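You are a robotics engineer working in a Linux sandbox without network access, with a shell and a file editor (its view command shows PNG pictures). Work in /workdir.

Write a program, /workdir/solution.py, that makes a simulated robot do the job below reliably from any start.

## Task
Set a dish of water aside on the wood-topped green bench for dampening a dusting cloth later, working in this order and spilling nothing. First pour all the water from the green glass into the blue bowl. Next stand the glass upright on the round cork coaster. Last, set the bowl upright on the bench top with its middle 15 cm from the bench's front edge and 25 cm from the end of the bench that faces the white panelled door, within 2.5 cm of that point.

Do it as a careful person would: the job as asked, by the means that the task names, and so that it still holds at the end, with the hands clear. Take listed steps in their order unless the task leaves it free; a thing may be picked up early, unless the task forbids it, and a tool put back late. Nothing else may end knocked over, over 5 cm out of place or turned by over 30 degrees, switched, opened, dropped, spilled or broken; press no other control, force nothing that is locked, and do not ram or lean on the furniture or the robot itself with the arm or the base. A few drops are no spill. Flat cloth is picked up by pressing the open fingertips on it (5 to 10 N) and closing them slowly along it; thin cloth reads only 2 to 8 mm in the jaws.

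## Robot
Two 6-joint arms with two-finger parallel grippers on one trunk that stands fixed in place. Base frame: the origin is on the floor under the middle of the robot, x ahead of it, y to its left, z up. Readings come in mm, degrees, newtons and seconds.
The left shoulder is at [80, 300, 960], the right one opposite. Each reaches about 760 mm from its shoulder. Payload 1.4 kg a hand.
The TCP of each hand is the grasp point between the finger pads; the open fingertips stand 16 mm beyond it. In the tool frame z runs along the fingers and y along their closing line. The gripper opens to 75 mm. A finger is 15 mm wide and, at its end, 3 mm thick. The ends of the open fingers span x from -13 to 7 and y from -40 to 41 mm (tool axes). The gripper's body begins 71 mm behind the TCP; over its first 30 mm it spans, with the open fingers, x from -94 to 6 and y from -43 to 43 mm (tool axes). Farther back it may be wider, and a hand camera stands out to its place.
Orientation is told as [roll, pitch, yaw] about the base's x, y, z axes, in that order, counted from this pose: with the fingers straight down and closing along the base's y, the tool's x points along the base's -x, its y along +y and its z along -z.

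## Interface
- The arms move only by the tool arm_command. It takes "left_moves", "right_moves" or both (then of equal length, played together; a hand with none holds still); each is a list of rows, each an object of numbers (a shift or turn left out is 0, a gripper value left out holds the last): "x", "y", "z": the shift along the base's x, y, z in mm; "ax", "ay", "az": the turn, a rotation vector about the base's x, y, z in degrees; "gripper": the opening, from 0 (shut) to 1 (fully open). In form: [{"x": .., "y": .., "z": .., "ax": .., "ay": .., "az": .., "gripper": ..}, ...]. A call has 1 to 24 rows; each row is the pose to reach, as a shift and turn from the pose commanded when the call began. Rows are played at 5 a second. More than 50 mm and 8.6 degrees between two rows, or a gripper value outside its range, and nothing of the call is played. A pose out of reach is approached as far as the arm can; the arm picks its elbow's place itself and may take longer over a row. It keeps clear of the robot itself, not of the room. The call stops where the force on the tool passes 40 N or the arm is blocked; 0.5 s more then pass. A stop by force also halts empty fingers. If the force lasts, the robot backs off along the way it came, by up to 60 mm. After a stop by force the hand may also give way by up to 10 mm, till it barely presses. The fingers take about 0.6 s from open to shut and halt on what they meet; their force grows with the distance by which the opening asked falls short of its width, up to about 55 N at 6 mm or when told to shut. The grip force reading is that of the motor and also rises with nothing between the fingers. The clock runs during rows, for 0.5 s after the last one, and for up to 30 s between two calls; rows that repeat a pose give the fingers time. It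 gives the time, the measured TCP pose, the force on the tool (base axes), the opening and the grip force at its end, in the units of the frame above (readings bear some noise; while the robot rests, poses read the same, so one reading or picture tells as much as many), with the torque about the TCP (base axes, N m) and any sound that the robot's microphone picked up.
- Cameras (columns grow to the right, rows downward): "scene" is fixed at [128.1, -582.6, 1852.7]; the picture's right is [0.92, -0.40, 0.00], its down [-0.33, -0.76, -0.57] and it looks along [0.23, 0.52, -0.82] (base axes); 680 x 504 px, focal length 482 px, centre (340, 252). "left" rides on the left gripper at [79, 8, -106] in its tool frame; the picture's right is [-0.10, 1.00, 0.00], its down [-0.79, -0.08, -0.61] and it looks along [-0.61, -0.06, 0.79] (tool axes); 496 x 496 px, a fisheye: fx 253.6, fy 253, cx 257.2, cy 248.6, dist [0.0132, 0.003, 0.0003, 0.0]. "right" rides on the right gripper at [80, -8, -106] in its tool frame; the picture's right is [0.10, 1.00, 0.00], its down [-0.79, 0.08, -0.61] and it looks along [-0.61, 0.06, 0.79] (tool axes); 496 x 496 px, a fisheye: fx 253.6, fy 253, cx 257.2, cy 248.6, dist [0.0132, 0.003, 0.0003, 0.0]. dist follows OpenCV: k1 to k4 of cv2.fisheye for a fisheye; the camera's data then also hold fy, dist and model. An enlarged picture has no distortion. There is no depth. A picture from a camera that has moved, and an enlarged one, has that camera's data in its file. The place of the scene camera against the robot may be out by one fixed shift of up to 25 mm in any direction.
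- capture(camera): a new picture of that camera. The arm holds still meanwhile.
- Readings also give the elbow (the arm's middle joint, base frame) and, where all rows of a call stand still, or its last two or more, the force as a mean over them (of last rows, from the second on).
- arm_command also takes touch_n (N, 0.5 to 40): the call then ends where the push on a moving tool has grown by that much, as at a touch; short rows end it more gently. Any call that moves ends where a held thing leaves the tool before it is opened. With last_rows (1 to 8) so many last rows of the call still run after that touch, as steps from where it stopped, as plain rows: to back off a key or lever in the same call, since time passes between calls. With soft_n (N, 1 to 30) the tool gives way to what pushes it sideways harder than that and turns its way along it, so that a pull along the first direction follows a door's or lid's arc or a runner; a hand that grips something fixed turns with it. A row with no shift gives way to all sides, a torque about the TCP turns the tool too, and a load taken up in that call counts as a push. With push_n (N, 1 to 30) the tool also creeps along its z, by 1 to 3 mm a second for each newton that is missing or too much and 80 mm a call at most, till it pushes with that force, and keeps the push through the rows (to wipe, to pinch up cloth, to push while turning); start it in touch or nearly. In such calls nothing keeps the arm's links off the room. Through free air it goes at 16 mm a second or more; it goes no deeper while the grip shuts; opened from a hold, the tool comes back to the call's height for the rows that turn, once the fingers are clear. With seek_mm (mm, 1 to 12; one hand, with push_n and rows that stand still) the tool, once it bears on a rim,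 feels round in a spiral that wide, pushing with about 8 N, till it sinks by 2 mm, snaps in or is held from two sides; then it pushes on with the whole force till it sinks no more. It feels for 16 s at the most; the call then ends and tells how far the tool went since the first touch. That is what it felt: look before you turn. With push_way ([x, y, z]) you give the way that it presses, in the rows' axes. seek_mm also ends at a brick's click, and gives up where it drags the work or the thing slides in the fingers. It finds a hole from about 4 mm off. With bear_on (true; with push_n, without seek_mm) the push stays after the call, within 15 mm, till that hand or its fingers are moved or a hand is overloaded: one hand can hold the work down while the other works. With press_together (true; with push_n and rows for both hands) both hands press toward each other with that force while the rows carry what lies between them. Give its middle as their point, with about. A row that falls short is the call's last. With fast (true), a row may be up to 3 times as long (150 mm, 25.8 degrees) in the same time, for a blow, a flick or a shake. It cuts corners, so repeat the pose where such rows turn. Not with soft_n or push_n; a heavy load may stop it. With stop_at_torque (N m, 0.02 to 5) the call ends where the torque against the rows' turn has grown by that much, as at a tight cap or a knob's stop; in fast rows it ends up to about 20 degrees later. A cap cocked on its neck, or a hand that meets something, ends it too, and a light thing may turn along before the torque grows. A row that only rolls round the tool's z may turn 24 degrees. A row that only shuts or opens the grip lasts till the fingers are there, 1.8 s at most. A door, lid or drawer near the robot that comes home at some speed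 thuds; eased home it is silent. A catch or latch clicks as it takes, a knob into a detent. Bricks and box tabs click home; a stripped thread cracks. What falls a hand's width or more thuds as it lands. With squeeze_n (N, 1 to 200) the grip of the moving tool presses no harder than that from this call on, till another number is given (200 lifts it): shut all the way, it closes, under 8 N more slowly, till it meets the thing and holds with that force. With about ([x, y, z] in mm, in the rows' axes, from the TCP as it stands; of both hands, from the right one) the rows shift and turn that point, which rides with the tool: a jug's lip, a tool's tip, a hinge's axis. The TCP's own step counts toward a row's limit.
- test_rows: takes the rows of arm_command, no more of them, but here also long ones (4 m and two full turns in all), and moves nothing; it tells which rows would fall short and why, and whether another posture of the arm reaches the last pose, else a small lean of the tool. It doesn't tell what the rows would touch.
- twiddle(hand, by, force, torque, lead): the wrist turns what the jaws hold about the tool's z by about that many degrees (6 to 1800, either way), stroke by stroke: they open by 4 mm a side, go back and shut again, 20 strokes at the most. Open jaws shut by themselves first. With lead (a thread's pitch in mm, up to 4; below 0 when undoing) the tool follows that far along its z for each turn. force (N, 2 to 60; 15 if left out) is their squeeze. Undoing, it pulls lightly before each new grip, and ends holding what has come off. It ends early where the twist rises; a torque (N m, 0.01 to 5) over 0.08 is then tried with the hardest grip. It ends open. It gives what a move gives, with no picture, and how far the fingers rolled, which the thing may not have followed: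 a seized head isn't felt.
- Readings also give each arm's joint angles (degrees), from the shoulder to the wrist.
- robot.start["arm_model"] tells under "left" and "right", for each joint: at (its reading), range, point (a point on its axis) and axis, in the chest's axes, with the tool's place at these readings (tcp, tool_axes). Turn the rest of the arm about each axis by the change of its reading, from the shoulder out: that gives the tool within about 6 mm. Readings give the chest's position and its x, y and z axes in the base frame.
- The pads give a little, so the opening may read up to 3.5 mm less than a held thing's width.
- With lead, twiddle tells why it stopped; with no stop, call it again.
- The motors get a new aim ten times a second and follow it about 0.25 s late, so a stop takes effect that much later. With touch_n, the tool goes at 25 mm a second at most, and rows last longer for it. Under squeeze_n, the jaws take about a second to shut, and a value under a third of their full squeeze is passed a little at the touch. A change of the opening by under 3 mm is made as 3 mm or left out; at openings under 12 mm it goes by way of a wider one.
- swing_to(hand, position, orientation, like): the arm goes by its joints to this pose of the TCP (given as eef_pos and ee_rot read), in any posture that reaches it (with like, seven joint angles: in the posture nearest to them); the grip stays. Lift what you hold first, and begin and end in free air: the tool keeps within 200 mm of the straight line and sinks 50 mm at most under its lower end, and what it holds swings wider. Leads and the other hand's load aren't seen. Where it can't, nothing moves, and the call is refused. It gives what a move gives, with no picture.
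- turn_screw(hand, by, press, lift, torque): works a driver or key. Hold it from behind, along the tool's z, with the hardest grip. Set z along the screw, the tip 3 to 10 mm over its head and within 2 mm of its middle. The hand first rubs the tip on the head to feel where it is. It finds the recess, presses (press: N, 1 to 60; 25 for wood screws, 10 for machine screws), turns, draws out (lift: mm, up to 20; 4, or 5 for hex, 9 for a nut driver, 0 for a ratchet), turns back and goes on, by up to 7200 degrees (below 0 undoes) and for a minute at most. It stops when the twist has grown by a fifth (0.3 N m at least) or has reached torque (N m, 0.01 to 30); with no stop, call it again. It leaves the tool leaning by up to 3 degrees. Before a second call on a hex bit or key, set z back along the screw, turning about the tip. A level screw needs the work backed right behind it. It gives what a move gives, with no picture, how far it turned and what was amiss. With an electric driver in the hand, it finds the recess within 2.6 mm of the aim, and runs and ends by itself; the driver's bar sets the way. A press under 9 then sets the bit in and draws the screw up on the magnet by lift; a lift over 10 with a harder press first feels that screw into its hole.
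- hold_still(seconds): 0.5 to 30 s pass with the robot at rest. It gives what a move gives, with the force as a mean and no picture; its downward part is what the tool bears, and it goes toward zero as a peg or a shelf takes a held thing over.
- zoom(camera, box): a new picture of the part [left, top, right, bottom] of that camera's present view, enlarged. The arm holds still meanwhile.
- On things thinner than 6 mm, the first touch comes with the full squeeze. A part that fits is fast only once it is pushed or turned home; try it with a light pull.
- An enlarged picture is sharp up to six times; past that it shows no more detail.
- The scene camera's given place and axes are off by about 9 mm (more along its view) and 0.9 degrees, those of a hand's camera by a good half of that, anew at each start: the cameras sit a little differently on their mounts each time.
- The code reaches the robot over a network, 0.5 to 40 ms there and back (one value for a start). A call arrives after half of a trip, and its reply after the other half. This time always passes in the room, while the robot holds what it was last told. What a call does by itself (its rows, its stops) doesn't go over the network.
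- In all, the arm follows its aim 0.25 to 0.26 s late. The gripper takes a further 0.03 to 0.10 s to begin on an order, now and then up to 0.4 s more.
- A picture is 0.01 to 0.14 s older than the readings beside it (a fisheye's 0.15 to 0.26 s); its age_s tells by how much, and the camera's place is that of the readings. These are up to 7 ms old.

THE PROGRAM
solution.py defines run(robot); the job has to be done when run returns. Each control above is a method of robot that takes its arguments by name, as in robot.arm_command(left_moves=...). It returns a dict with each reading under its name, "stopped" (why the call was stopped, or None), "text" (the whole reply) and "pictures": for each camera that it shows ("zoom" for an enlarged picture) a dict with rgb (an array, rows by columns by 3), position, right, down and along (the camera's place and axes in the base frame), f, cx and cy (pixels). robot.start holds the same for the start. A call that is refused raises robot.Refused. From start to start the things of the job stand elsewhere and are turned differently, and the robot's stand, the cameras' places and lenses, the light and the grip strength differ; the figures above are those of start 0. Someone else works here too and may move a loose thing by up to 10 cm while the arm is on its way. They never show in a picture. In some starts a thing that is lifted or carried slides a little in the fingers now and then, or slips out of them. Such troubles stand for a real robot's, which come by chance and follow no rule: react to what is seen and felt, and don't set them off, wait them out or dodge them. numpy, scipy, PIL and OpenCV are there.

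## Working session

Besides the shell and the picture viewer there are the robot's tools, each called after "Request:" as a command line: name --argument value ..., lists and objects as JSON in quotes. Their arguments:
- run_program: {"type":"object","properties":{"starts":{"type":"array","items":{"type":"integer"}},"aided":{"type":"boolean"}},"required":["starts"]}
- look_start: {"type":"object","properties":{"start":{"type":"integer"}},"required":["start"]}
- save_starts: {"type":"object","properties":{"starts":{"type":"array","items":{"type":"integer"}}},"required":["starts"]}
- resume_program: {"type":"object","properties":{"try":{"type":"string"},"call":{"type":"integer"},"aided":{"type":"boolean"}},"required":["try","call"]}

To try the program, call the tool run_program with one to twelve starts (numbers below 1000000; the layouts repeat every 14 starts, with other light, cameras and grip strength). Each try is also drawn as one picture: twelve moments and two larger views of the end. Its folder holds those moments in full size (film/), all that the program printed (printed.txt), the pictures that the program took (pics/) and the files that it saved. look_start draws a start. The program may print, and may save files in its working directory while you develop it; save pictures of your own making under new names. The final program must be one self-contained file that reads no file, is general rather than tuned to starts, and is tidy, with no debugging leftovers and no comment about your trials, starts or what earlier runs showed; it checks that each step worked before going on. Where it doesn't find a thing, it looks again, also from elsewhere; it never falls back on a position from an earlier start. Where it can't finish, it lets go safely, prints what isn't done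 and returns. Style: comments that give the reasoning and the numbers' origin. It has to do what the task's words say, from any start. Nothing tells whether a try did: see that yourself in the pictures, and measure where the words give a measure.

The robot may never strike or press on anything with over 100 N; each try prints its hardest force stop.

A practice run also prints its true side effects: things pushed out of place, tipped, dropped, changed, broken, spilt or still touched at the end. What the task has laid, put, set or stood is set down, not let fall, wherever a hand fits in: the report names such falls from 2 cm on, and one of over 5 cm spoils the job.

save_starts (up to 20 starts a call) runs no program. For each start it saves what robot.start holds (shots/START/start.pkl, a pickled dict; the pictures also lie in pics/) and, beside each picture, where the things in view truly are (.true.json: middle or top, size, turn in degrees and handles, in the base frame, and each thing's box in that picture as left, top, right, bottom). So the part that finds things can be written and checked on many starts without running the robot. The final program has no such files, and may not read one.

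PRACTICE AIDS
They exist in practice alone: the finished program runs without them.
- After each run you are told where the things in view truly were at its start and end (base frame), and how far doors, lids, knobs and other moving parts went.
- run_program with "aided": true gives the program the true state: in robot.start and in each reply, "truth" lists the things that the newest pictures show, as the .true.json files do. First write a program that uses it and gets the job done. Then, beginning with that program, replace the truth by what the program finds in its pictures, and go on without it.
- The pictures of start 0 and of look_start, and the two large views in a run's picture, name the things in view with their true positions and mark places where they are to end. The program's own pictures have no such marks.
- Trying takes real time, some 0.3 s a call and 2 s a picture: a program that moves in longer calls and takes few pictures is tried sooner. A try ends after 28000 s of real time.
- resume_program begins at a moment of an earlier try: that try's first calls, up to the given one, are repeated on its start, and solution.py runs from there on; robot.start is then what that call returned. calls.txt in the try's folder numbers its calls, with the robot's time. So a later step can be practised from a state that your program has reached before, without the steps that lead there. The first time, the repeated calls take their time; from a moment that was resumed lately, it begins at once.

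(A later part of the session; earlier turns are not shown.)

View /workdir/tmp/a.png

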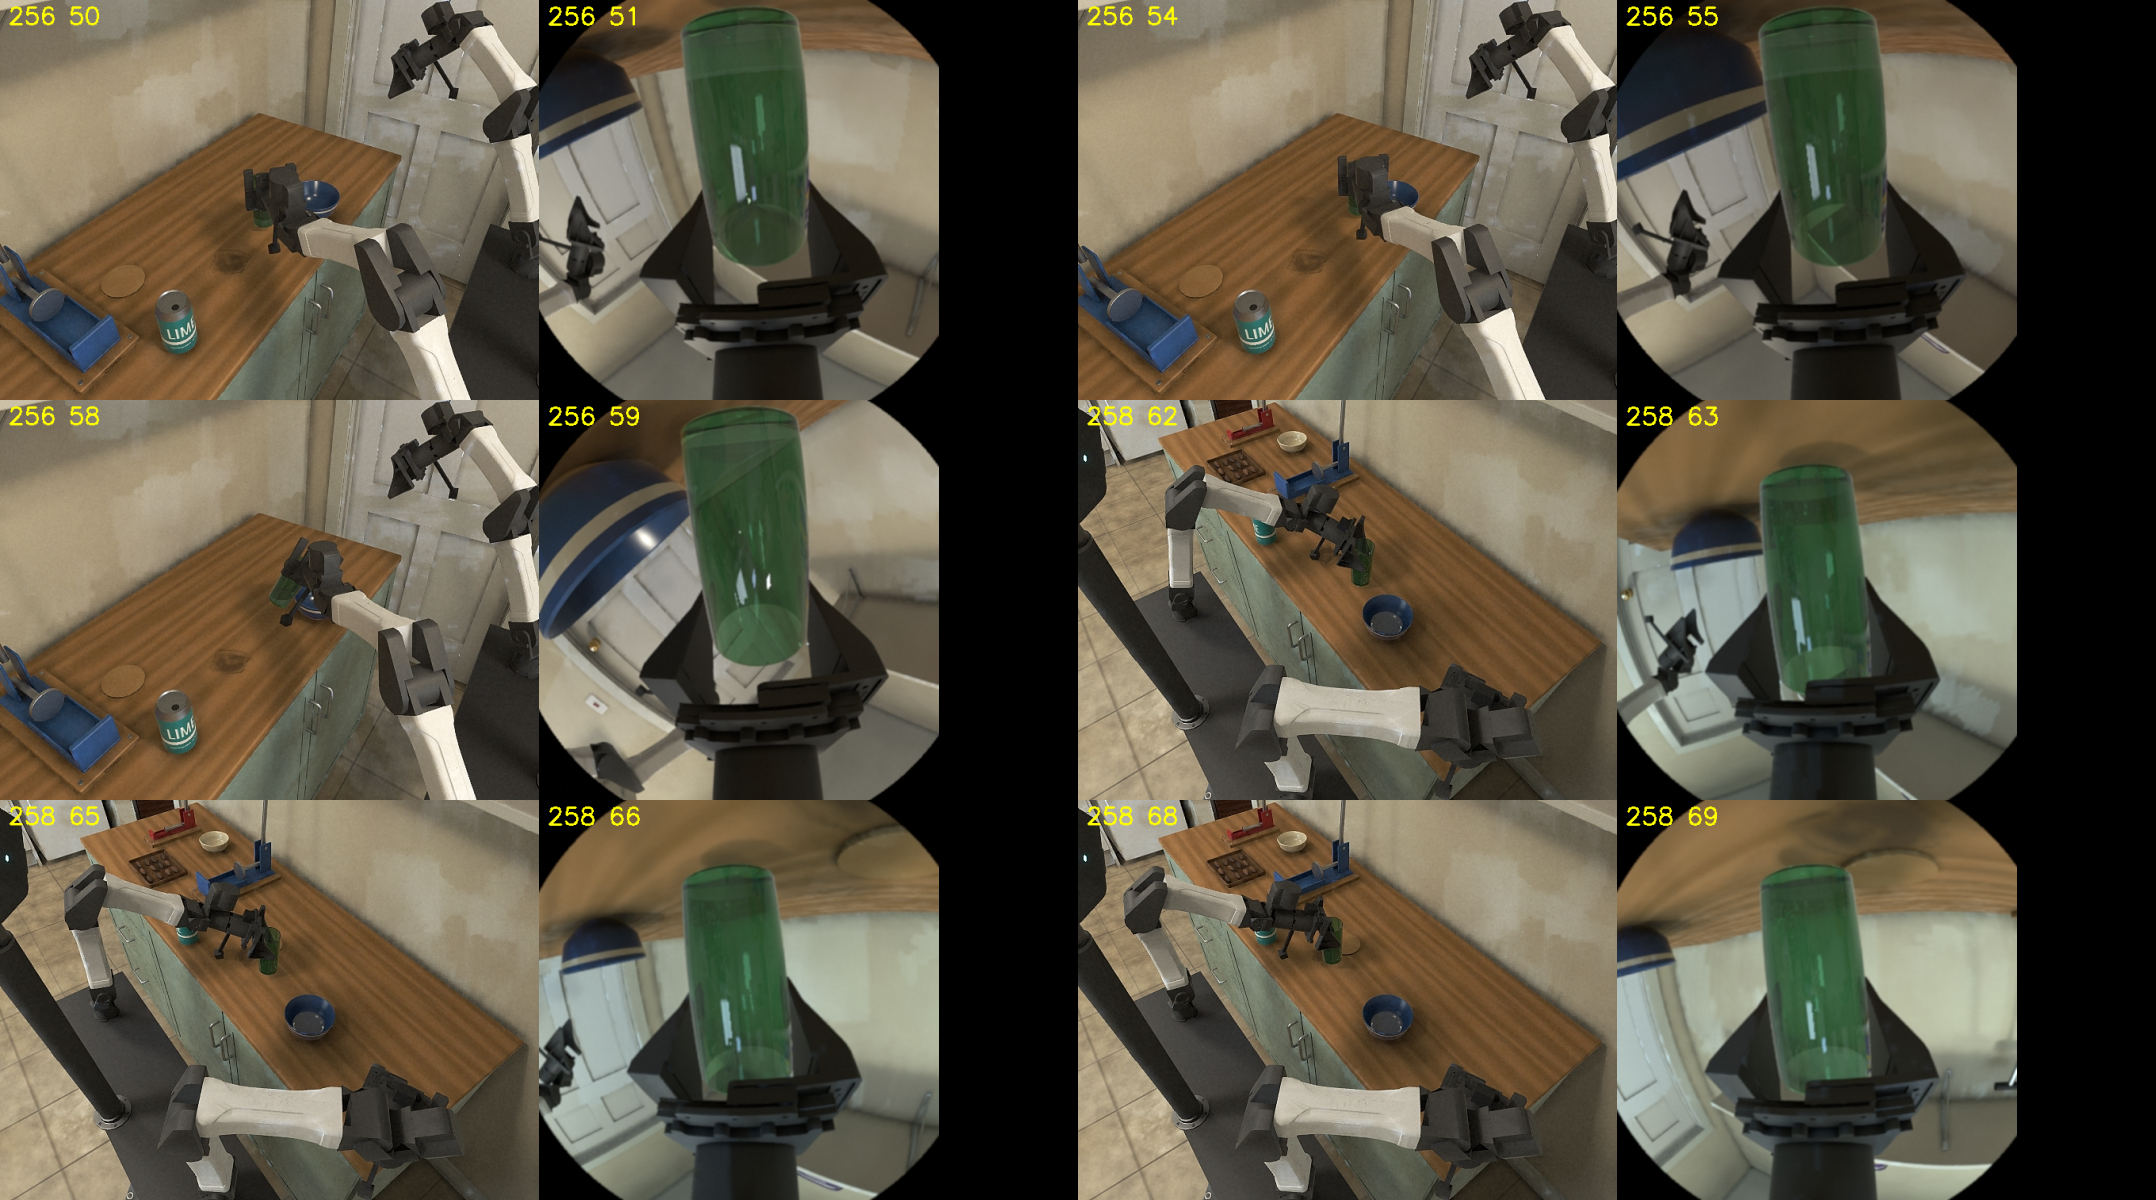

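```bash
cd /workdir && ls -la . src dev && cat build.sh && wc -l src/*.py && cat src/a_head.py src/b_arm.py
```

```text
.:
total 128
drwxr-xr-x   9 agent agent  4096 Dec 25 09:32 .
drwxr-xr-x  22 root  root   4096 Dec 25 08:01 ..
-rw-r--r--   1 agent agent   186 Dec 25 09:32 build.sh
drwxr-xr-x   2 agent agent  4096 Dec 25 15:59 dev
drwxr-xr-x   2 agent agent  4096 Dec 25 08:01 pics
drwxr-xr-x 102 agent agent  4096 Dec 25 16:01 runs
drwxr-xr-x  62 agent agent  4096 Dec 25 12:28 shots
-rw-r--r--   1 agent agent 86344 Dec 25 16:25 solution.py
drwxr-xr-x   2 agent agent  4096 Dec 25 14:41 src
drwxr-xr-x   3 agent agent  4096 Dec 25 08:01 start0
drwxr-xr-x   6 agent agent  4096 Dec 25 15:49 tmp

dev:
total 268
drwxr-xr-x 2 agent agent 4096 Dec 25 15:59 .
drwxr-xr-x 9 agent agent 4096 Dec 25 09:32 ..
-rw-r--r-- 1 agent agent 1404 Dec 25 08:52 an1.py
-rw-r--r-- 1 agent agent  761 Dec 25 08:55 an2.py
-rw-r--r-- 1 agent agent 1727 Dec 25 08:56 an3.py
-rw-r--r-- 1 agent agent  471 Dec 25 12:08 b11.py
-rw-r--r-- 1 agent agent 3377 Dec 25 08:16 base.py
-rw-r--r-- 1 agent agent 1232 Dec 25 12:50 bt.py
-rw-r--r-- 1 agent agent  748 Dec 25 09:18 c1.py
-rw-r--r-- 1 agent agent 6981 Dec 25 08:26 cal1.py
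-rw-r--r-- 1 agent agent 5048 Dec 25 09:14 cal2.py
-rw-r--r-- 1 agent agent  796 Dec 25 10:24 ce.py
-rw-r--r-- 1 agent agent 2005 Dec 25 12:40 chk.py
-rw-r--r-- 1 agent agent  779 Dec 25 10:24 cl.py
-rw-r--r-- 1 agent agent  883 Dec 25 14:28 dbg.py
-rw-r--r-- 1 agent agent 1777 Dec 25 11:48 devlog.py
-rw-r--r-- 1 agent agent  521 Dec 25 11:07 dz.py
-rw-r--r-- 1 agent agent 1178 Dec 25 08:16 e1.py
-rw-r--r-- 1 agent agent 1130 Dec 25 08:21 e2.py
-rw-r--r-- 1 agent agent 3921 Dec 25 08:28 e3.py
-rw-r--r-- 1 agent agent 1037 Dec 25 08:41 e4.py
-rw-r--r-- 1 agent agent  828 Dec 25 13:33 ev.py
-rw-r--r-- 1 agent agent  521 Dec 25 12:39 f1.py
-rw-r--r-- 1 agent agent 3939 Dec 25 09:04 fing.py
-rw-r--r-- 1 agent agent  864 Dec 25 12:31 first.py
-rw-r--r-- 1 agent agent 1068 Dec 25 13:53 force.py
-rw-r--r-- 1 agent agent 1170 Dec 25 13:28 fr.py
-rw-r--r-- 1 agent agent  632 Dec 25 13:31 fr2.py
-rw-r--r-- 1 agent agent  787 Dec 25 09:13 gather.py
-rw-r--r-- 1 agent agent 1109 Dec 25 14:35 hb.py
-rw-r--r-- 1 agent agent 1426 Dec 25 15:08 hs.py
-rw-r--r-- 1 agent agent  308 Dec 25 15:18 hs2.py
-rw-r--r-- 1 agent agent 1769 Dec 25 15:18 hs3.py
-rw-r--r-- 1 agent agent 1544 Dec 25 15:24 hs4.py
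-rw-r--r-- 1 agent agent 2585 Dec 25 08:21 kin.py
-rw-r--r-- 1 agent agent  412 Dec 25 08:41 logger.py
-rw-r--r-- 1 agent agent  459 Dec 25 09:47 m2.py
-rw-r--r-- 1 agent agent 2536 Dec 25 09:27 mock.py
-rw-r--r-- 1 agent agent 2427 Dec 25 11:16 mv.py
-rw-r--r-- 1 agent agent  759 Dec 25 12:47 off.py
-rw-r--r-- 1 agent agent  738 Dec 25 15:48 osc.py
-rw-r--r-- 1 agent agent 1022 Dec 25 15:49 osc2.py
-rw-r--r-- 1 agent agent 1652 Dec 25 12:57 pb.py
-rw-r--r-- 1 agent agent  856 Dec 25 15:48 pd.py
-rw-r--r-- 1 agent agent  910 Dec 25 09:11 r2.py
-rw-r--r-- 1 agent agent 1267 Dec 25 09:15 r3.py
-rw-r--r-- 1 agent agent 2444 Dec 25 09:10 replay.py
-rw-r--r-- 1 agent agent 3287 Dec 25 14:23 rp.py
-rw-r--r-- 1 agent agent  595 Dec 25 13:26 s109.py
-rw-r--r-- 1 agent agent 1484 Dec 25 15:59 shift.py
-rw-r--r-- 1 agent agent 6329 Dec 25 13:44 sim.py
-rw-r--r-- 1 agent agent  789 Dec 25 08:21 t1.py
-rw-r--r-- 1 agent agent 1078 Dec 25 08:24 t2.py
-rw-r--r-- 1 agent agent 1381 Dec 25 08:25 t3.py
-rw-r--r-- 1 agent agent  776 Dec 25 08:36 t4.py
-rw-r--r-- 1 agent agent  919 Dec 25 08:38 t5.py
-rw-r--r-- 1 agent agent 1234 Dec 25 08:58 t6.py
-rw-r--r-- 1 agent agent  886 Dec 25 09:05 t7.py
-rw-r--r-- 1 agent agent 2572 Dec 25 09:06 t8.py
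-rw-r--r-- 1 agent agent  617 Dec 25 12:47 ti.py
-rw-r--r-- 1 agent agent  603 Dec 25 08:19 tile.py
-rw-r--r-- 1 agent agent  820 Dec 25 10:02 tr.py
-rw-r--r-- 1 agent agent  693 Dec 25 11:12 v.py
-rw-r--r-- 1 agent agent  823 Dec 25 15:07 wstat.py

src:
total 100
drwxr-xr-x 2 agent agent  4096 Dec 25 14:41 .
drwxr-xr-x 9 agent agent  4096 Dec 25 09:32 ..
-rw-r--r-- 1 agent agent  3593 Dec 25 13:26 a_head.py
-rw-r--r-- 1 agent agent 13334 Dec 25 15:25 b_arm.py
-rw-r--r-- 1 agent agent 33624 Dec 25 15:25 c_sight.py
-rw-r--r-- 1 agent agent 15865 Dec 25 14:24 d_plan.py
-rw-r--r-- 1 agent agent 18151 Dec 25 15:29 e_job.py
cd /workdir; cat src/a_head.py src/b_arm.py src/c_sight.py src/d_plan.py src/e_job.py dev/devlog.py > solution.py; python3 -c "import ast;ast.parse(open('/workdir/solution.py').read())"
  119 src/a_head.py
  262 src/b_arm.py
  587 src/c_sight.py
  277 src/d_plan.py
  393 src/e_job.py
 1638 total
"""Pour the green glass into the blue bowl, stand the glass on the coaster, set the bowl aside.

The left hand takes the glass from the side and the right hand takes the bowl by its rim.
Things are found by fitting their known outlines to the pictures of all three cameras at
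once, and are looked for afresh before every step, since someone may have moved them.
Units: mm, degrees, newtons, in the base frame unless "tool frame" is said.
"""
import math

import cv2
import numpy as np
from numpy.lib.stride_tricks import sliding_window_view
from scipy.sparse.csgraph import dijkstra
from scipy.spatial.distance import cdist
from scipy.spatial.transform import Rotation

UP = np.array([0.0, 0.0, 1.0])


class GiveUp(Exception):
    """A step cannot be done safely."""


class Interrupted(Exception):
    """A move went wrong: the hand met something, fell short, or is losing what it holds."""


class Changed(Exception):
    """Something is no longer where the plan took it to be."""


# ---------------------------------------------------------------- geometry

def norm(v):
    return np.linalg.norm(v, axis=-1)


def unit(v):
    v = np.asarray(v, float)
    return v / norm(v)[..., None]


def turn(vector):
    """Matrices of rotation vectors."""
    vector = np.radians(np.asarray(vector, float))
    return Rotation.from_rotvec(vector.reshape(-1, 3)).as_matrix().reshape(vector.shape + (3,))


def turn_of(matrix):
    return np.degrees(Rotation.from_matrix(matrix).as_rotvec())


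def about(axis, angle):
    """Matrices of turns about the x, y or z axis (0, 1, 2)."""
    angle = np.radians(angle)
    i, j = (axis + 1) % 3, (axis + 2) % 3
    matrix = np.zeros(np.shape(angle) + (3, 3))
    matrix[..., axis, axis] = 1
    matrix[..., i, i] = matrix[..., j, j] = np.cos(angle)
    matrix[..., j, i] = np.sin(angle)
    matrix[..., i, j] = -matrix[..., j, i]
    return matrix


def apply(matrix, vector):
    return (matrix @ np.asarray(vector, float)[..., None])[..., 0]


def placed(origin, axes, points):
    """A body's points in the frame in which its origin and axes are given."""
    return origin[..., None, :] + points @ np.swapaxes(axes, -1, -2)


def heading(azimuth):
    """Level unit vectors."""
    return about(2, azimuth)[..., 0]


def azimuth_of(vector):
    return np.degrees(np.arctan2(vector[..., 1], vector[..., 0]))


def angle_between(a, b):
    return np.degrees(np.arccos(np.clip(np.sum(unit(a) * unit(b), -1), -1, 1)))


def circle(count):
    return heading(np.arange(count) * 360 / count)


def grid(*values):
    """All combinations, one a row."""
    return np.stack(np.meshgrid(*values, indexing="ij"), -1).reshape(-1, len(values)).astype(float)


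def ramp(value, zero, one):
    return np.clip((value - zero) / (one - zero), 0, 1)


def to_box(points, box):
    """Distances to a box given by its low and high corner, negative inside."""
    beyond = np.maximum(box[0] - points, points - box[1])
    return norm(np.maximum(beyond, 0)) + np.minimum(beyond.max(-1), 0)


def to_post(points, foot, radius, height):
    """The same for an upright cylinder."""
    across, above = norm((points - foot)[..., :2]) - radius, points[..., 2] - foot[2] - height
    return np.hypot(np.maximum(across, 0), np.maximum(above, 0)) + np.minimum(np.maximum(across, above), 0)


FINGERS_DOWN = np.diag([-1.0, 1.0, -1.0])  # the tool's axes at roll = pitch = yaw = 0


def tool_axes(yaw, dip):
    """Fingers toward the azimuth yaw, dip degrees below level, closing level, camera underneath."""
    return about(2, yaw) @ about(1, np.asarray(dip) - 90) @ FINGERS_DOWN


# ---------------------------------------------------------------- the arms

# Link sizes and joint ranges of robot.start["arm_model"]. The joints are counted here as base
# yaw, shoulder, elbow, wrist pitch, wrist swing and roll, with the same signs for both arms.
UPPER_ARM = 264.0
FOREARM = np.array([245.0, 0.0, 60.0])
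WRIST_LINK = 74.0
WRIST_TO_TCP = np.array([44.0, 0.0, 166.3])
JOINT_LOW = np.array([-140.0, -88.0, 14.0, -88.0, -88.0, -118.0])  # elbow 14 = stretched straight
JOINT_HIGH = np.array([140.0, 118.0, 175.0, 88.0, 88.0, 118.0])

# How far the joints trail their command: N m per radian under a load, and degrees by friction
# (about two thirds of the lag read in free moves, so that making up for it never overshoots).
STIFFNESS = np.array([80.0, 80.0, 80.0, 13.5, 11.0, 11.0])
FRICTION = np.array([0.2, 0.35, 0.55, 0.45, 0.3, 0.3])

ROW_MM, ROW_DEGREES, CALL_ROWS = 45.0, 8.0, 24  # just inside the limits of arm_command
JAW_MM = 75.0


class Posture:
    """Forward kinematics of one arm (side +1 left, -1 right) for any number of joint sets."""

    def __init__(self, side, q, shift=0.0):
        yaw, lean, bend, pitch, swing, roll = np.moveaxis(np.asarray(q, float), -1, 0)
        self.side = side
        self.plane = about(2, yaw)
        self.shoulder = np.array([60.0, 300.0 * side, 960.0]) + shift + 20 * self.plane[..., 0]
        self.elbow = self.shoulder + UPPER_ARM * (self.plane @ about(1, lean))[..., 2]
        self.wrist = self.elbow + self.plane @ about(1, lean + bend - 90) @ FOREARM
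        self.link = self.plane @ about(1, lean + bend + pitch - 90)
        self.knuckle = self.wrist + WRIST_LINK * self.link[..., 0]
        self.axes = self.link @ about(2, swing) @ tool_axes(0, 0) @ about(2, roll)
        self.tcp = self.knuckle + self.axes @ WRIST_TO_TCP

    def joints(self):
        """A point on each joint's axis, and that axis."""
        across = self.plane[..., 1]
        points = (self.shoulder - 20 * self.plane[..., 0], self.shoulder, self.elbow, self.wrist,
                  self.knuckle, self.knuckle)
        axes = (self.plane[..., 2], across, across, across, self.link[..., 2], self.axes[..., 2])
        return np.stack(points, -2), np.stack(axes, -2)

    def balls(self, width):
        """Middles and radii of balls that cover the hand (as in hand_balls) and then the arm."""
        hand = hand_balls(self.side, width)
        links = [(self.knuckle + 60 * self.link[..., 2], 45), (self.wrist, 50), (self.elbow, 55)]
        links += [(self.wrist + k / 5 * (self.elbow - self.wrist), 44) for k in range(1, 5)]
        links += [(self.elbow + k / 4 * (self.shoulder - self.elbow), 48) for k in range(1, 5)]
        middles = [placed(self.tcp, self.axes, hand[:, :3]), np.stack([link[0] for link in links], -2)]
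        return np.concatenate(middles, -2), np.r_[hand[:, 3], [link[1] for link in links]]


FINGER_BALLS, GRIPPER_BALLS, HAND_BALLS = 14, 27, 32  # the first so many balls of an arm


def hand_balls(side, width):
    """Rows of x, y, z, radius in the tool frame: the given sizes of the gripper, and its looks."""
    finger = [(-3, 2, 7, 10), (-10, 5, -10, 15), (-8, 10, -32, 16), (-35, 8, -30, 16),
              (-10, 14, -52, 17), (-42, 14, -52, 17), (-80, 14, -55, 17)]
    fingers = [(x, sign * (y + width / 2), z, radius) for sign in (1, -1) for x, y, z, radius in finger]
    rail = [(x, y, -78, 19) for x in (-8, -46, -84) for y in (-32, 0, 32)]
    motor = [(-44, 0, -115, 34), (-44, 0, -145, 34), (-44, 0, -175, 42), (-84, 0, -100, 22)]
    camera = [(x, 4 * side, -124, 12) for x in (5, 25, 45, 65)] + [(88, 8 * side, -120, 17)]
    return np.array(fingers + rail + motor + camera, float)


def joints_for(side, tcp, axes):
    """Inverse kinematics, elbow up. Toward a pose that is too far away the arm is stretched straight."""
    knuckle = tcp - axes @ WRIST_TO_TCP - np.array([60.0, 300.0 * side, 960.0])
    yaw = azimuth_of(knuckle)
    fingers = apply(about(2, -yaw), axes[..., 2])
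    swing = np.degrees(np.arcsin(np.clip(fingers[..., 1], -1, 1)))
    dip = np.arctan2(-fingers[..., 2], fingers[..., 0])
    out = norm(knuckle[..., :2]) - WRIST_LINK * np.cos(dip) - 20
    up = knuckle[..., 2] + WRIST_LINK * np.sin(dip)
    span, fore = np.hypot(out, up), norm(FOREARM)
    lift = np.arccos(np.clip((UPPER_ARM ** 2 + span ** 2 - fore ** 2) / (2 * UPPER_ARM * span), -1, 1))
    inner = np.arccos(np.clip((UPPER_ARM ** 2 + fore ** 2 - span ** 2) / (2 * UPPER_ARM * fore), -1, 1))
    lean = 90 - np.degrees(np.arctan2(up, out) + lift)
    bend = 180 + np.degrees(math.atan2(FOREARM[2], FOREARM[0]) - inner)
    unrolled = tool_axes(yaw, np.degrees(dip))[..., 0]
    roll = np.degrees(np.arctan2(-np.sum(unrolled * axes[..., 1], -1), np.sum(unrolled * axes[..., 0], -1)))
    return np.stack(np.broadcast_arrays(yaw, lean, bend, np.degrees(dip) - lean - bend + 90, swing, roll), -1)


def joint_room(q):
    """Degrees to the nearest end of a joint's range; negative for a pose that cannot be taken."""
    return np.minimum(q - JOINT_LOW, JOINT_HIGH - q).min(-1)


def resample(side, path, step_mm, step_degrees):
    """A joint path cut into rows of even pace that start and end gently."""
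    path = np.asarray(path, float)
    knots = np.arange(len(path))
    fine = np.linspace(0, knots[-1], 20 * knots[-1] + 1)
    dense = np.stack([np.interp(fine, knots, column) for column in path.T], -1)
    pose = Posture(side, dense)
    shift = norm(np.diff(pose.tcp, axis=0)) / step_mm
    twist = norm(turn_of(pose.axes[1:] @ pose.axes[:-1].transpose(0, 2, 1))) / step_degrees
    # Near full stretch a short shift takes a wide swing of the elbow; done fast, it sets the soft arm bouncing.
    fold = 1.5 * np.abs(np.diff(dense[:, 2])) / step_degrees
    done = np.r_[0, np.cumsum(np.max([shift, twist, fold], 0) + 1e-9)]
    count = int(math.ceil(done[-1])) + 2
    pace = np.minimum(np.minimum(np.arange(1, count + 1), np.arange(count, 0, -1)), 3)
    marks = np.cumsum(pace) / pace.sum() * done[-1]
    return np.stack([np.interp(marks, done, column) for column in dense.T], -1)


class Link:
    """The robot, and its newest readings."""

    def __init__(self, robot):
        self.robot = robot
        self.readings = robot.start

    def call(self, name, **arguments):
        reply = getattr(self.robot, name)(**arguments)
        if "left_eef_pos" in reply:
            self.readings = reply
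        return reply


class Arm:
    """Moves one arm so that its readings, not just its commands, follow a path of joint angles."""

    def __init__(self, link, name):
        self.link, self.name = link, name
        self.side = 1 if name == "left" else -1
        self.commanded = self.pose
        self.weight = 0.0  # of what the hand carries ...
        self.weight_at = np.zeros(3)  # ... and where it acts, tool frame
        self.trim = np.zeros(6)  # joint lag that the sag model leaves unexplained
        self.offset, self.shift = np.zeros(6), np.zeros(3)  # true against read: joints, and the whole arm

    @property
    def pose(self):
        readings = self.link.readings
        axes = Rotation.from_euler("xyz", readings[self.name + "_ee_rot"], degrees=True).as_matrix()
        return np.array(readings[self.name + "_eef_pos"], float), axes @ FINGERS_DOWN

    @property
    def q(self):
        angles = np.array(self.link.readings[self.name + "_joint angles"], float)
        mirror = self.side
        return np.array([-mirror * angles[0], angles[1], angles[3], angles[4],
                         mirror * (angles[5] - 90), -mirror * angles[6]])

    @property
    def width(self):
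        return self.link.readings[self.name + "_gripper_width"]

    def posture(self, q=None):
        """Where the arm truly is at the joint readings q."""
        return Posture(self.side, (self.q if q is None else q) + self.offset, self.shift)

    def joints_for(self, tcp, axes):
        """The joint readings at which the tool truly has this pose."""
        return joints_for(self.side, tcp - self.shift, axes) - self.offset

    def sag(self, q):
        """Degrees by which each joint gives way per newton carried."""
        pose = Posture(self.side, q)
        points, axes = pose.joints()
        lever = ((pose.tcp + pose.axes @ self.weight_at)[..., None, :] - points) / 1000
        return np.degrees(np.sum(axes * np.cross(lever, -UP), -1) / STIFFNESS)

    def _call(self, name, **arguments):
        stopped = self.link.call(name, **arguments)["stopped"]
        if stopped:
            # The robot has moved its command to where the tool was then, so a load has sunk
            # since, and may have come to rest on something.
            self.commanded, self.trim, self.weight = None, np.zeros(6), 0.7 * self.weight
            raise Interrupted(stopped)

    def _swing(self, q):
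        """Rows count from the commanded pose; where that is not known, an absolute move sets it."""
        pose = Posture(self.side, q)
        angles = Rotation.from_matrix(pose.axes @ FINGERS_DOWN).as_euler("xyz", degrees=True)
        try:
            self._call("swing_to", hand=self.name, position=pose.tcp.tolist(), orientation=angles.tolist(),
                       like=list(self.link.readings[self.name + "_joint angles"]))
            self.commanded = pose.tcp, pose.axes
        except self.link.robot.Refused:
            self.commanded = self.pose

    def _command(self, targets):
        """Play commanded joint sets as rows, splitting any step that is too long for one row."""
        targets = np.clip(targets, JOINT_LOW + 0.5, JOINT_HIGH - 0.5)
        if self.commanded is None:
            self._swing(targets[0])
        poses = [self.commanded]
        for q in targets:
            pose = Posture(self.side, q)
            tcp, axes = poses[-1]
            shift, twist = pose.tcp - tcp, turn_of(pose.axes @ axes.T)
            parts = int(max(norm(shift) / ROW_MM, norm(twist) / ROW_DEGREES)) + 1
            poses += [(tcp + shift * k / parts, turn(twist * k / parts) @ axes) for k in range(1, parts + 1)]
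        for chunk in np.array_split(np.arange(1, len(poses)), math.ceil((len(poses) - 1) / CALL_ROWS)):
            tcp, axes = self.commanded
            rows = [dict(zip(("x", "y", "z", "ax", "ay", "az"),
                             np.r_[poses[k][0] - tcp, turn_of(poses[k][1] @ axes.T)].tolist())) for k in chunk]
            self._call("arm_command", **{self.name + "_moves": rows})
            self.commanded = poses[chunk[-1]]

    def play(self, rows, weight=None):
        """Follow joint sets, one a row, with the weight borne changing evenly to the one given."""
        rows = np.asarray(rows, float)
        weights = np.linspace(self.weight, self.weight if weight is None else weight, len(rows) + 1)[1:]
        sags = weights[:, None] * self.sag(rows)
        aims = rows - sags - self.trim
        lead, leads = np.zeros(6), []  # each joint is led by its friction while it moves
        for step in np.diff(np.vstack([self.q, rows]), axis=0):
            lead = np.clip(lead + 4 * step, -FRICTION, FRICTION)
            leads.append(lead)
        targets = aims + leads
        for piece in np.array_split(np.arange(len(rows)), math.ceil(len(rows) / (CALL_ROWS - 4))):
            last = piece[-1]
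            # At the end the lead comes off, or the joint would creep on. But a call that ends with
            # the tool truly 80 mm off its command counts as blocked; where the sag comes near to
            # that, the arm comes down from a little above, so that its friction bears half a newton.
            tail = [targets[last], aims[last]]
            if norm(Posture(self.side, aims[last]).tcp - self.posture(rows[last]).tcp) > 55:
                tail = aims[last] + np.outer([-2.5, -2.5, -0.5, 1.5], np.clip(sags[last], -FRICTION, FRICTION))
            self.weight = weights[last]
            self._command(np.vstack([targets[piece], tail]))

    def miss(self, q):
        """How far the tool is from the pose of q; a degree counts as 2 mm, as at the hand's camera."""
        pose, (tcp, axes) = Posture(self.side, q), self.pose
        return max(norm(pose.tcp - tcp), 2 * norm(turn_of(pose.axes @ axes.T)))

    def settle(self, q, within):
        for _ in range(3):
            if self.miss(q) <= within:
                return
            self.learn(q)
            self.play([q])

    def learn(self, q):
        """Take the lag behind q into account: first as a wrong weight, the rest joint by joint."""
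        lag = np.clip(self.q - q, -4, 4)
        if self.weight:
            sag = self.sag(q)
            extra = float(sag @ lag / (sag @ sag))
            self.weight = max(self.weight + extra, 0.1)
            lag = lag - extra * sag
        self.trim = np.clip(self.trim + 0.8 * lag, -2.5, 2.5)

    def move(self, path, step_mm=30, step_degrees=6, within=None):
        """Go along a joint path from where the arm is."""
        path = np.vstack([self.q, np.reshape(path, (-1, 6))])
        if not self.weight and np.abs(path[-1] - path[0]).max() > 20:
            self.trim = np.zeros(6)
        self.play(resample(self.side, path, step_mm, step_degrees))
        if within:
            self.settle(path[-1], within)

    def grip(self, width):
        self._call("arm_command", **{self.name + "_moves": [{"gripper": width / JAW_MM}] * 2})
```

```bash
cd /workdir && cat src/e_job.py
```

```text
# ---------------------------------------------------------------- the job

BOWL_GOAL = (150.0, 250.0)  # bench frame: from the front edge and from the end by the door
HOP = 75.0  # between two looks while a hand is down among the things
GLASS_WEIGHT, BOWL_WEIGHT, WATER_WEIGHT = 2.6, 3.0, 0.7  # first guesses; the arm's sag corrects them


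class Job:
    def __init__(self, robot):
        self.link = Link(robot)
        self.left, self.right = Arm(self.link, "left"), Arm(self.link, "right")
        self.world = World(self.link, [self.left, self.right])
        self.planner = Planner(self.world)
        self.grip = None  # how the thing in hand sat there when the present plan was made
        self.way_out = -UP  # tool frame
        self.pour_path = None  # joint sets from upright to full tilt, while the glass is tilted
        self.poured = False

    # Looking

    def watch(self, *cameras):
        """Look, and have the plan made anew if it no longer fits what is seen."""
        world = self.world
        before = {thing: world.foot(thing) for thing in world.things if thing.known}
        world.look(*cameras)
        log('look', cameras, describe(self))
        if self.grip:
            self.check_hold()
        for thing in world.things:
            if thing.lost:
                raise Changed(f"the {thing.name} is gone from its place")
            if thing.seen and not thing.holder and (thing not in before or norm(world.foot(thing) - before[thing]) > 9):
                raise Changed(f"the {thing.name} has moved")

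    def look_at(self, arm, target):
        for q in self.planner.views(arm, target)[:4]:
            legs = self.planner.free_route(arm, q)
            if legs:
                for leg in legs:
                    self.go(arm, leg)
                self.world.look("scene", arm.name)
                log('look_at', arm.name, describe(self))
                return True
        return False

    def find(self, thing):
        """Look from ever new places till the thing is seen: near where it was, then all over the bench."""
        world = self.world
        arms = [arm for arm in (self.left, self.right) if not (self.grip and self.grip.arm is arm)]
        for k, (x, y) in enumerate(np.tile(grid((150, 350), (750, 350, 1000)), (2, 1))):
            if thing.seen:
                return True
            thing.known = thing.known and k < 3
            target = world.foot(thing) if thing.known else world.on_bench(x, y)
            self.look_at(min(arms, key=lambda arm: norm(arm.posture().shoulder - target) + 300 * self.planner.random.random()), target)
        return thing.seen

    def need(self, *things):
        for thing in things:
            if (thing.lost or not thing.known) and not self.find(thing):
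                raise GiveUp(f"the {thing.name} is nowhere to be seen")

    def survey(self):
        """Find the bench and the things. Views from several postures also tell the arms' errors."""
        world = self.world
        world.look("scene")
        for arm, along in ((self.left, 900), (self.right, 100), (self.left, 500), (self.right, 500)):
            if not world.front_known:  # the arms hide its edge
                self.look_at(arm, world.on_bench(200, along))
        for arm, along in ((self.right, 350), (self.left, 800), (self.right, 100), (self.left, 450)):
            self.look_at(arm, world.on_bench(200, along))
        if not world.end_known:
            raise GiveUp("the edges of the bench are nowhere to be seen")
        self.need(world.glass, world.bowl, world.coaster)
        if not world.can.known:
            self.find(world.can)
        self.planner.blind = False
        return True

    # Moving

    def go(self, arm, path, within=8.0):
        """Move, slowly with a load or among the things, and check that the arm got there."""
        path = np.reshape(path, (-1, 6))
        if self.grip and self.grip.arm is arm:
            arm.move(path, 13, 4)
        elif self.planner.low(arm, path).any():
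            arm.move(path, 16, 5)
        else:
            arm.move(path)
        first = arm.miss(path[-1])
        if first > 35:
            raise Interrupted("the arm fell short")
        arm.settle(path[-1], within)
        log('go', arm.name, 'miss %.1f -> %.1f' % (first, arm.miss(path[-1])), 'w %.2f' % arm.weight, 'width', arm.width)

    def follow(self, arm, legs):
        """Go along a route; among the things in hops, with a look before each."""
        for path in legs:
            steps = np.r_[0, norm(np.diff(arm.posture(path).tcp, axis=0))] * self.planner.low(arm, path)
            count = math.ceil(steps.sum() / HOP)
            hops = np.ceil(np.cumsum(steps) / max(steps.sum(), 1) * count - 1e-6)
            for hop in np.split(path, np.flatnonzero(np.diff(hops[1:])) + 2):
                self.go(arm, hop)
                self.watch("scene", arm.name)

    # Holding

    def present_grip(self, thing):
        return Grip(thing.holder, thing, *self.world.own_pose(thing))

    def holding(self):
        return self.grip and self.grip.thing.fits(self.grip.arm.width)

    def check_hold(self):
        arm, thing = self.grip.arm, self.grip.thing
        grip = self.present_grip(thing)
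        if not self.holding():
            raise Interrupted(f"the {thing.name} has slipped out")
        # In the top ninth of its height, part of each pad is beyond the rim.
        if -grip.foot @ grip.rest[:, 2] > thing.height * 8 / 9 or abs(grip.dip - self.grip.dip) > 15:
            raise Interrupted(f"the {thing.name} has slid too far in the fingers")
        if arm.weight < GLASS_WEIGHT / 2:  # the arm sags less than under even the lightest load
            raise Interrupted(f"the {thing.name} is dragging on the bench")
        if norm(grip.foot - self.grip.foot) > 9:
            raise Changed(f"the {thing.name} has slid in the fingers")

    def take(self, thing, goal, later_merit):
        """Unless it is held already, lift the thing: if it can, with the hand that is nearer to goal.

        Gives the grip, or None if there is none that suits what is to follow.
        """
        if self.grip and self.grip.thing is not thing:
            self.recover()
        if not thing.holder:
            self.need(thing)
            arms = sorted((self.left, self.right), key=lambda arm: norm(arm.posture().shoulder - goal))
            for arm, other in (arms, arms[::-1]):
                plan = self.planner.approach(arm, thing, later_merit)
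                if not plan:  # the other arm may be in the way, so it turns to its own side
                    self.look_at(other, self.world.ground(other.posture().shoulder + (350, 400 * other.side, 0)))
                    plan = self.planner.approach(arm, thing, later_merit)
                if plan:
                    self.seize(*plan)
                    break
            else:
                return None
        self.grip = self.present_grip(thing)
        return self.grip

    def seize(self, grip, spin, way, legs):
        arm, thing = grip.arm, grip.thing
        log('take', arm.name, thing.name, 'dip %.0f spin %.0f' % (grip.dip, spin), way, len(legs))
        self.way_out = way
        self.follow(arm, legs)
        # The glass has 5 mm to spare on each side, so the aim is put right twice on the way in.
        for far, near in ((STANDOFF, 35), (35, 0)):
            path = grip.joints(self.world.foot(thing), spin, np.linspace(far, near, 5)[:, None] * way)
            if not joint_room(path).min() > 0:
                raise Changed("the grip is out of reach after all")
            self.go(arm, path[0], within=2)
            self.go(arm, path[1:], within=2)
            self.watch(arm.name)
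        arm.grip(0)
        log('shut', arm.width)
        if not thing.fits(arm.width):
            raise Interrupted(f"the fingers have missed the {thing.name}")
        foot = self.world.foot(thing)
        self.world.attach(thing, arm, spin)
        self.grip = self.present_grip(thing)
        self.lift(foot, spin)

    def lift(self, foot, spin):
        grip, arm = self.grip, self.grip.arm
        is_glass = grip.thing is self.world.glass
        weight = (GLASS_WEIGHT if is_glass else BOWL_WEIGHT) + WATER_WEIGHT * (is_glass != self.poured)
        arm.weight_at = grip.foot + 0.4 * grip.thing.height * grip.rest[:, 2]
        path = grip.joints(foot + np.linspace(0, CARRY_HEIGHT, 9)[1:, None] * UP, spin)
        arm.play(path, weight)
        first = arm.miss(path[-1])
        arm.settle(path[-1], 4)
        log('lift miss %.1f -> %.1f w %.2f' % (first, arm.miss(path[-1]), arm.weight), arm.width)
        self.watch(arm.name, "scene")

    def put_down(self, foot, spin):
        """Stand the held thing at foot, let go of it and draw the hand back."""
        grip, arm = self.grip, self.grip.arm
        height = min((self.world.foot(grip.thing) - foot)[2], 6)
        if height == 6:
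            self.go(arm, grip.joints(foot + height * UP, spin), within=3)
        # The joints give by over 10 mm a newton. So with the load no longer made up for, the thing
        # surely rests on the surface, and an aim 5 mm too low presses by a mere half newton.
        arm.play(grip.joints(foot + np.linspace(height - 1, -5, 8)[:, None] * UP, spin), weight=0)
        log('down', self.world.foot(grip.thing) - foot, arm.width)
        self.let_go(arm)

    def let_go(self, arm):
        arm.weight, arm.trim = 0.0, np.zeros(6)
        arm.play([arm.q])  # slack, so that the hand doesn't spring away
        if self.grip:
            self.world.detach(self.grip.thing)
            self.grip = None
        arm.grip(JAW_MM)
        if arm.width < JAW_MM - 3:
            raise GiveUp("the fingers don't open")
        posture = arm.posture()
        path = arm.joints_for(posture.tcp + np.linspace(0, STANDOFF, 6)[1:, None] * (posture.axes @ self.way_out), posture.axes)
        self.go(arm, path[joint_room(path) > 0])

    def stand(self, goal):
        """Carry the held thing to the place that goal(grip) names, and leave it there."""
        grip, arm = self.grip, self.grip.arm
        for _, spin, way, aside in self.planner.places(grip, goal())[:6]:
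            legs = self.planner.carry_route(grip, goal() + aside + CARRY_HEIGHT * UP, spin)
            if legs:
                break
        else:
            raise Interrupted(f"held like this, the {grip.thing.name} cannot be brought to its place")
        log('stand', grip.thing.name, 'spin', spin, way, aside, len(legs))
        self.follow(arm, legs)
        self.grip, self.way_out = self.present_grip(grip.thing), way
        self.go(arm, self.grip.joints(goal() + aside + CARRY_HEIGHT * UP, spin), within=3)
        self.put_down(goal() + aside, spin)

    def carry(self, thing, goal):
        """Take the thing and stand it at goal(); False if no hand can do both."""
        if not self.take(thing, goal(), lambda grip: best(self.planner.places(grip, goal()))):
            return False
        arm = self.grip.arm
        self.stand(goal)
        self.world.look(arm.name)
        self.look_at(arm, goal())
        log('placed', thing.name, self.world.foot(thing) - goal())
        return True

    def fetch(self, *things):
        """Bring the first of the things that is awkward to reach to where both hands have room at it."""
        middle = self.world.on_bench(120, self.world.in_bench(np.zeros(3))[1])
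        for thing in things:
            spot = self.planner.free_spot(thing, middle, margin=90)
            if norm(spot - self.world.foot(thing)) > 40 and self.carry(thing, lambda: spot):
                return
        raise GiveUp(f"no hand can do that with the {things[-1].name} from where it stands")

    def recover(self):
        """After a mishap: put down what is held at the nearest free spot, and get the hands clear."""
        world = self.world
        if self.holding():
            self.untilt()
            world.look("scene", self.grip.arm.name)
            self.grip = self.present_grip(self.grip.thing)
            foot, axes = world.frame(self.grip.thing)
            spot, spin = self.planner.free_spot(self.grip.thing, foot), azimuth_of(axes[:, 0])
            if not joint_room(self.grip.joints(spot, spin)) > 0:
                raise GiveUp(f"the {self.grip.thing.name} cannot be put down")
            if norm((spot - foot)[:2]) > 1:
                self.go(self.grip.arm, self.grip.joints(np.r_[spot[:2], max(foot[2], spot[2] + 6)], spin))
            self.put_down(spot, spin)
        self.pour_path = None
        for arm in (self.left, self.right):
            if arm.width < JAW_MM - 3 or self.grip and self.grip.arm is arm:
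                self.let_go(arm)
        world.look("scene", "left", "right")
        log('recovered', describe(self))

    # The steps

    def pour(self):
        world, planner = self.world, self.planner
        if self.poured:
            return True
        self.need(world.bowl, world.coaster)

        def later_merit(grip):  # a grip that cannot reach the coaster as well is a last resort
            return best(planner.pours(grip)) + max(best(planner.places(grip, self.on_coaster())), -60)

        grip = self.take(world.glass, self.on_coaster(), later_merit)
        if not grip:
            self.fetch(world.bowl, world.glass)
            return False
        arm = grip.arm
        for _, azimuth, spin, extra in planner.pours(grip)[:6]:
            start = arm.posture(grip.pouring(world.foot(world.bowl), azimuth, spin, extra, 0.0))
            legs = planner.carry_route(grip, start.tcp + start.axes @ grip.foot, spin)
            if legs:
                break
        else:
            raise Interrupted("held like this, the glass cannot be poured from")
        log('pour', azimuth, spin, extra, len(legs))
        self.follow(arm, legs)

        def tilted(tilts):
            return self.present_grip(world.glass).pouring(world.foot(world.bowl), azimuth, spin, extra, tilts)

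        full, tilt = POUR[-1, 0], 0.0
        empty = min(arm.weight, GLASS_WEIGHT)
        self.pour_path = tilted(np.linspace(0, full, 20))
        try:
            # 3 degrees a row give a calm stream. The last look comes before any water can run.
            arm.play(tilted(np.arange(0, 31, 3.0)))
            arm.settle(tilted(30.0), 4)
            self.watch("scene", arm.name)
            arm.play(tilted(np.arange(30, 73, 3.0)))
            log('72', arm.miss(tilted(72.0)), describe(self))
            arm.play(tilted(np.linspace(74.5, full, 16)), weight=empty)
            log('112', arm.miss(tilted(full)), describe(self))
            arm.settle(tilted(full), 6)
            self.link.call("hold_still", seconds=3)
            world.look("scene", arm.name)
            foot, axes = world.frame(world.glass)
            lip = foot + world.glass.height * axes[:, 2] - world.glass.radius * unit(UP - axes[2, 2] * axes[:, 2])
            log('poured', angle_between(axes[:, 2], UP), lip - world.foot(world.bowl), 'w', arm.weight, describe(self))
            self.poured = angle_between(axes[:, 2], UP) > 100
        except Changed:
            self.untilt()
            raise
        self.untilt()
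        log('upright w', arm.weight)
        self.watch("scene", arm.name)
        return self.poured

    def untilt(self):
        """Turn the glass back upright along the way that it came."""
        if self.pour_path is not None:
            reached = np.argmin(norm(self.pour_path - self.grip.arm.q))
            self.grip.arm.move(self.pour_path[reached::-1], 20, 6, within=4)
            self.pour_path = None

    def on_coaster(self):
        return self.world.ground(self.world.foot(self.world.coaster))

    def bowl_goal(self):
        return self.world.on_bench(*BOWL_GOAL)

    def bring(self, thing, goal, tolerance):
        """True once the thing has been seen to stand at goal(); else one try at getting it there."""
        if not thing.holder and self.find(thing) and norm((self.world.foot(thing) - goal())[:2]) < tolerance:
            for arm in (self.left, self.right):
                if self.planner.low(arm, arm.q):  # a mishap has left it among the things
                    self.look_at(arm, goal())
            return True
        if not self.carry(thing, goal):
            self.fetch(thing)
        return False

    def stand_glass(self):
        self.need(self.world.coaster)
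        return self.bring(self.world.glass, self.on_coaster, 20)

    def set_bowl(self):
        """The glass is checked before and after, since it has to stay on the coaster."""
        bowl = self.world.bowl
        return (bowl.holder or self.stand_glass()) and self.bring(bowl, self.bowl_goal, 12)

    def persist(self, step):
        """Repeat a step till it reports success. Each repeat starts from what is seen then."""
        mishaps, in_order = 0, True
        for _ in range(30):
            try:
                if not in_order:
                    self.recover()
                    in_order = True
                if step():
                    return
            except Changed as change:
                log('CHANGED', change)
            except Interrupted as mishap:
                log('INTERRUPTED', mishap)
                mishaps, in_order = mishaps + 1, False
                if mishaps > 8:
                    raise GiveUp(str(mishap))
        raise GiveUp("it did not come right in many tries")


def run(robot):
    job = Job(robot)
    steps = [("pouring the water into the bowl", job.pour),
             ("standing the glass on the coaster", job.stand_glass),
             ("setting the bowl at its place", job.set_bowl)]
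    try:
        job.persist(job.survey)
        while steps:
            job.persist(steps[0][1])
            steps.pop(0)
        print("Done: the water is in the bowl, the glass on the coaster and the bowl at its place.")
    except (GiveUp, Interrupted, robot.Refused) as reason:
        print(f"Not done: {', '.join(name for name, _ in steps)}; {reason}.")
        try:
            job.recover()
        except (GiveUp, Interrupted, robot.Refused) as reason:
            print(f"The hands could not be cleared; {reason}.")
```

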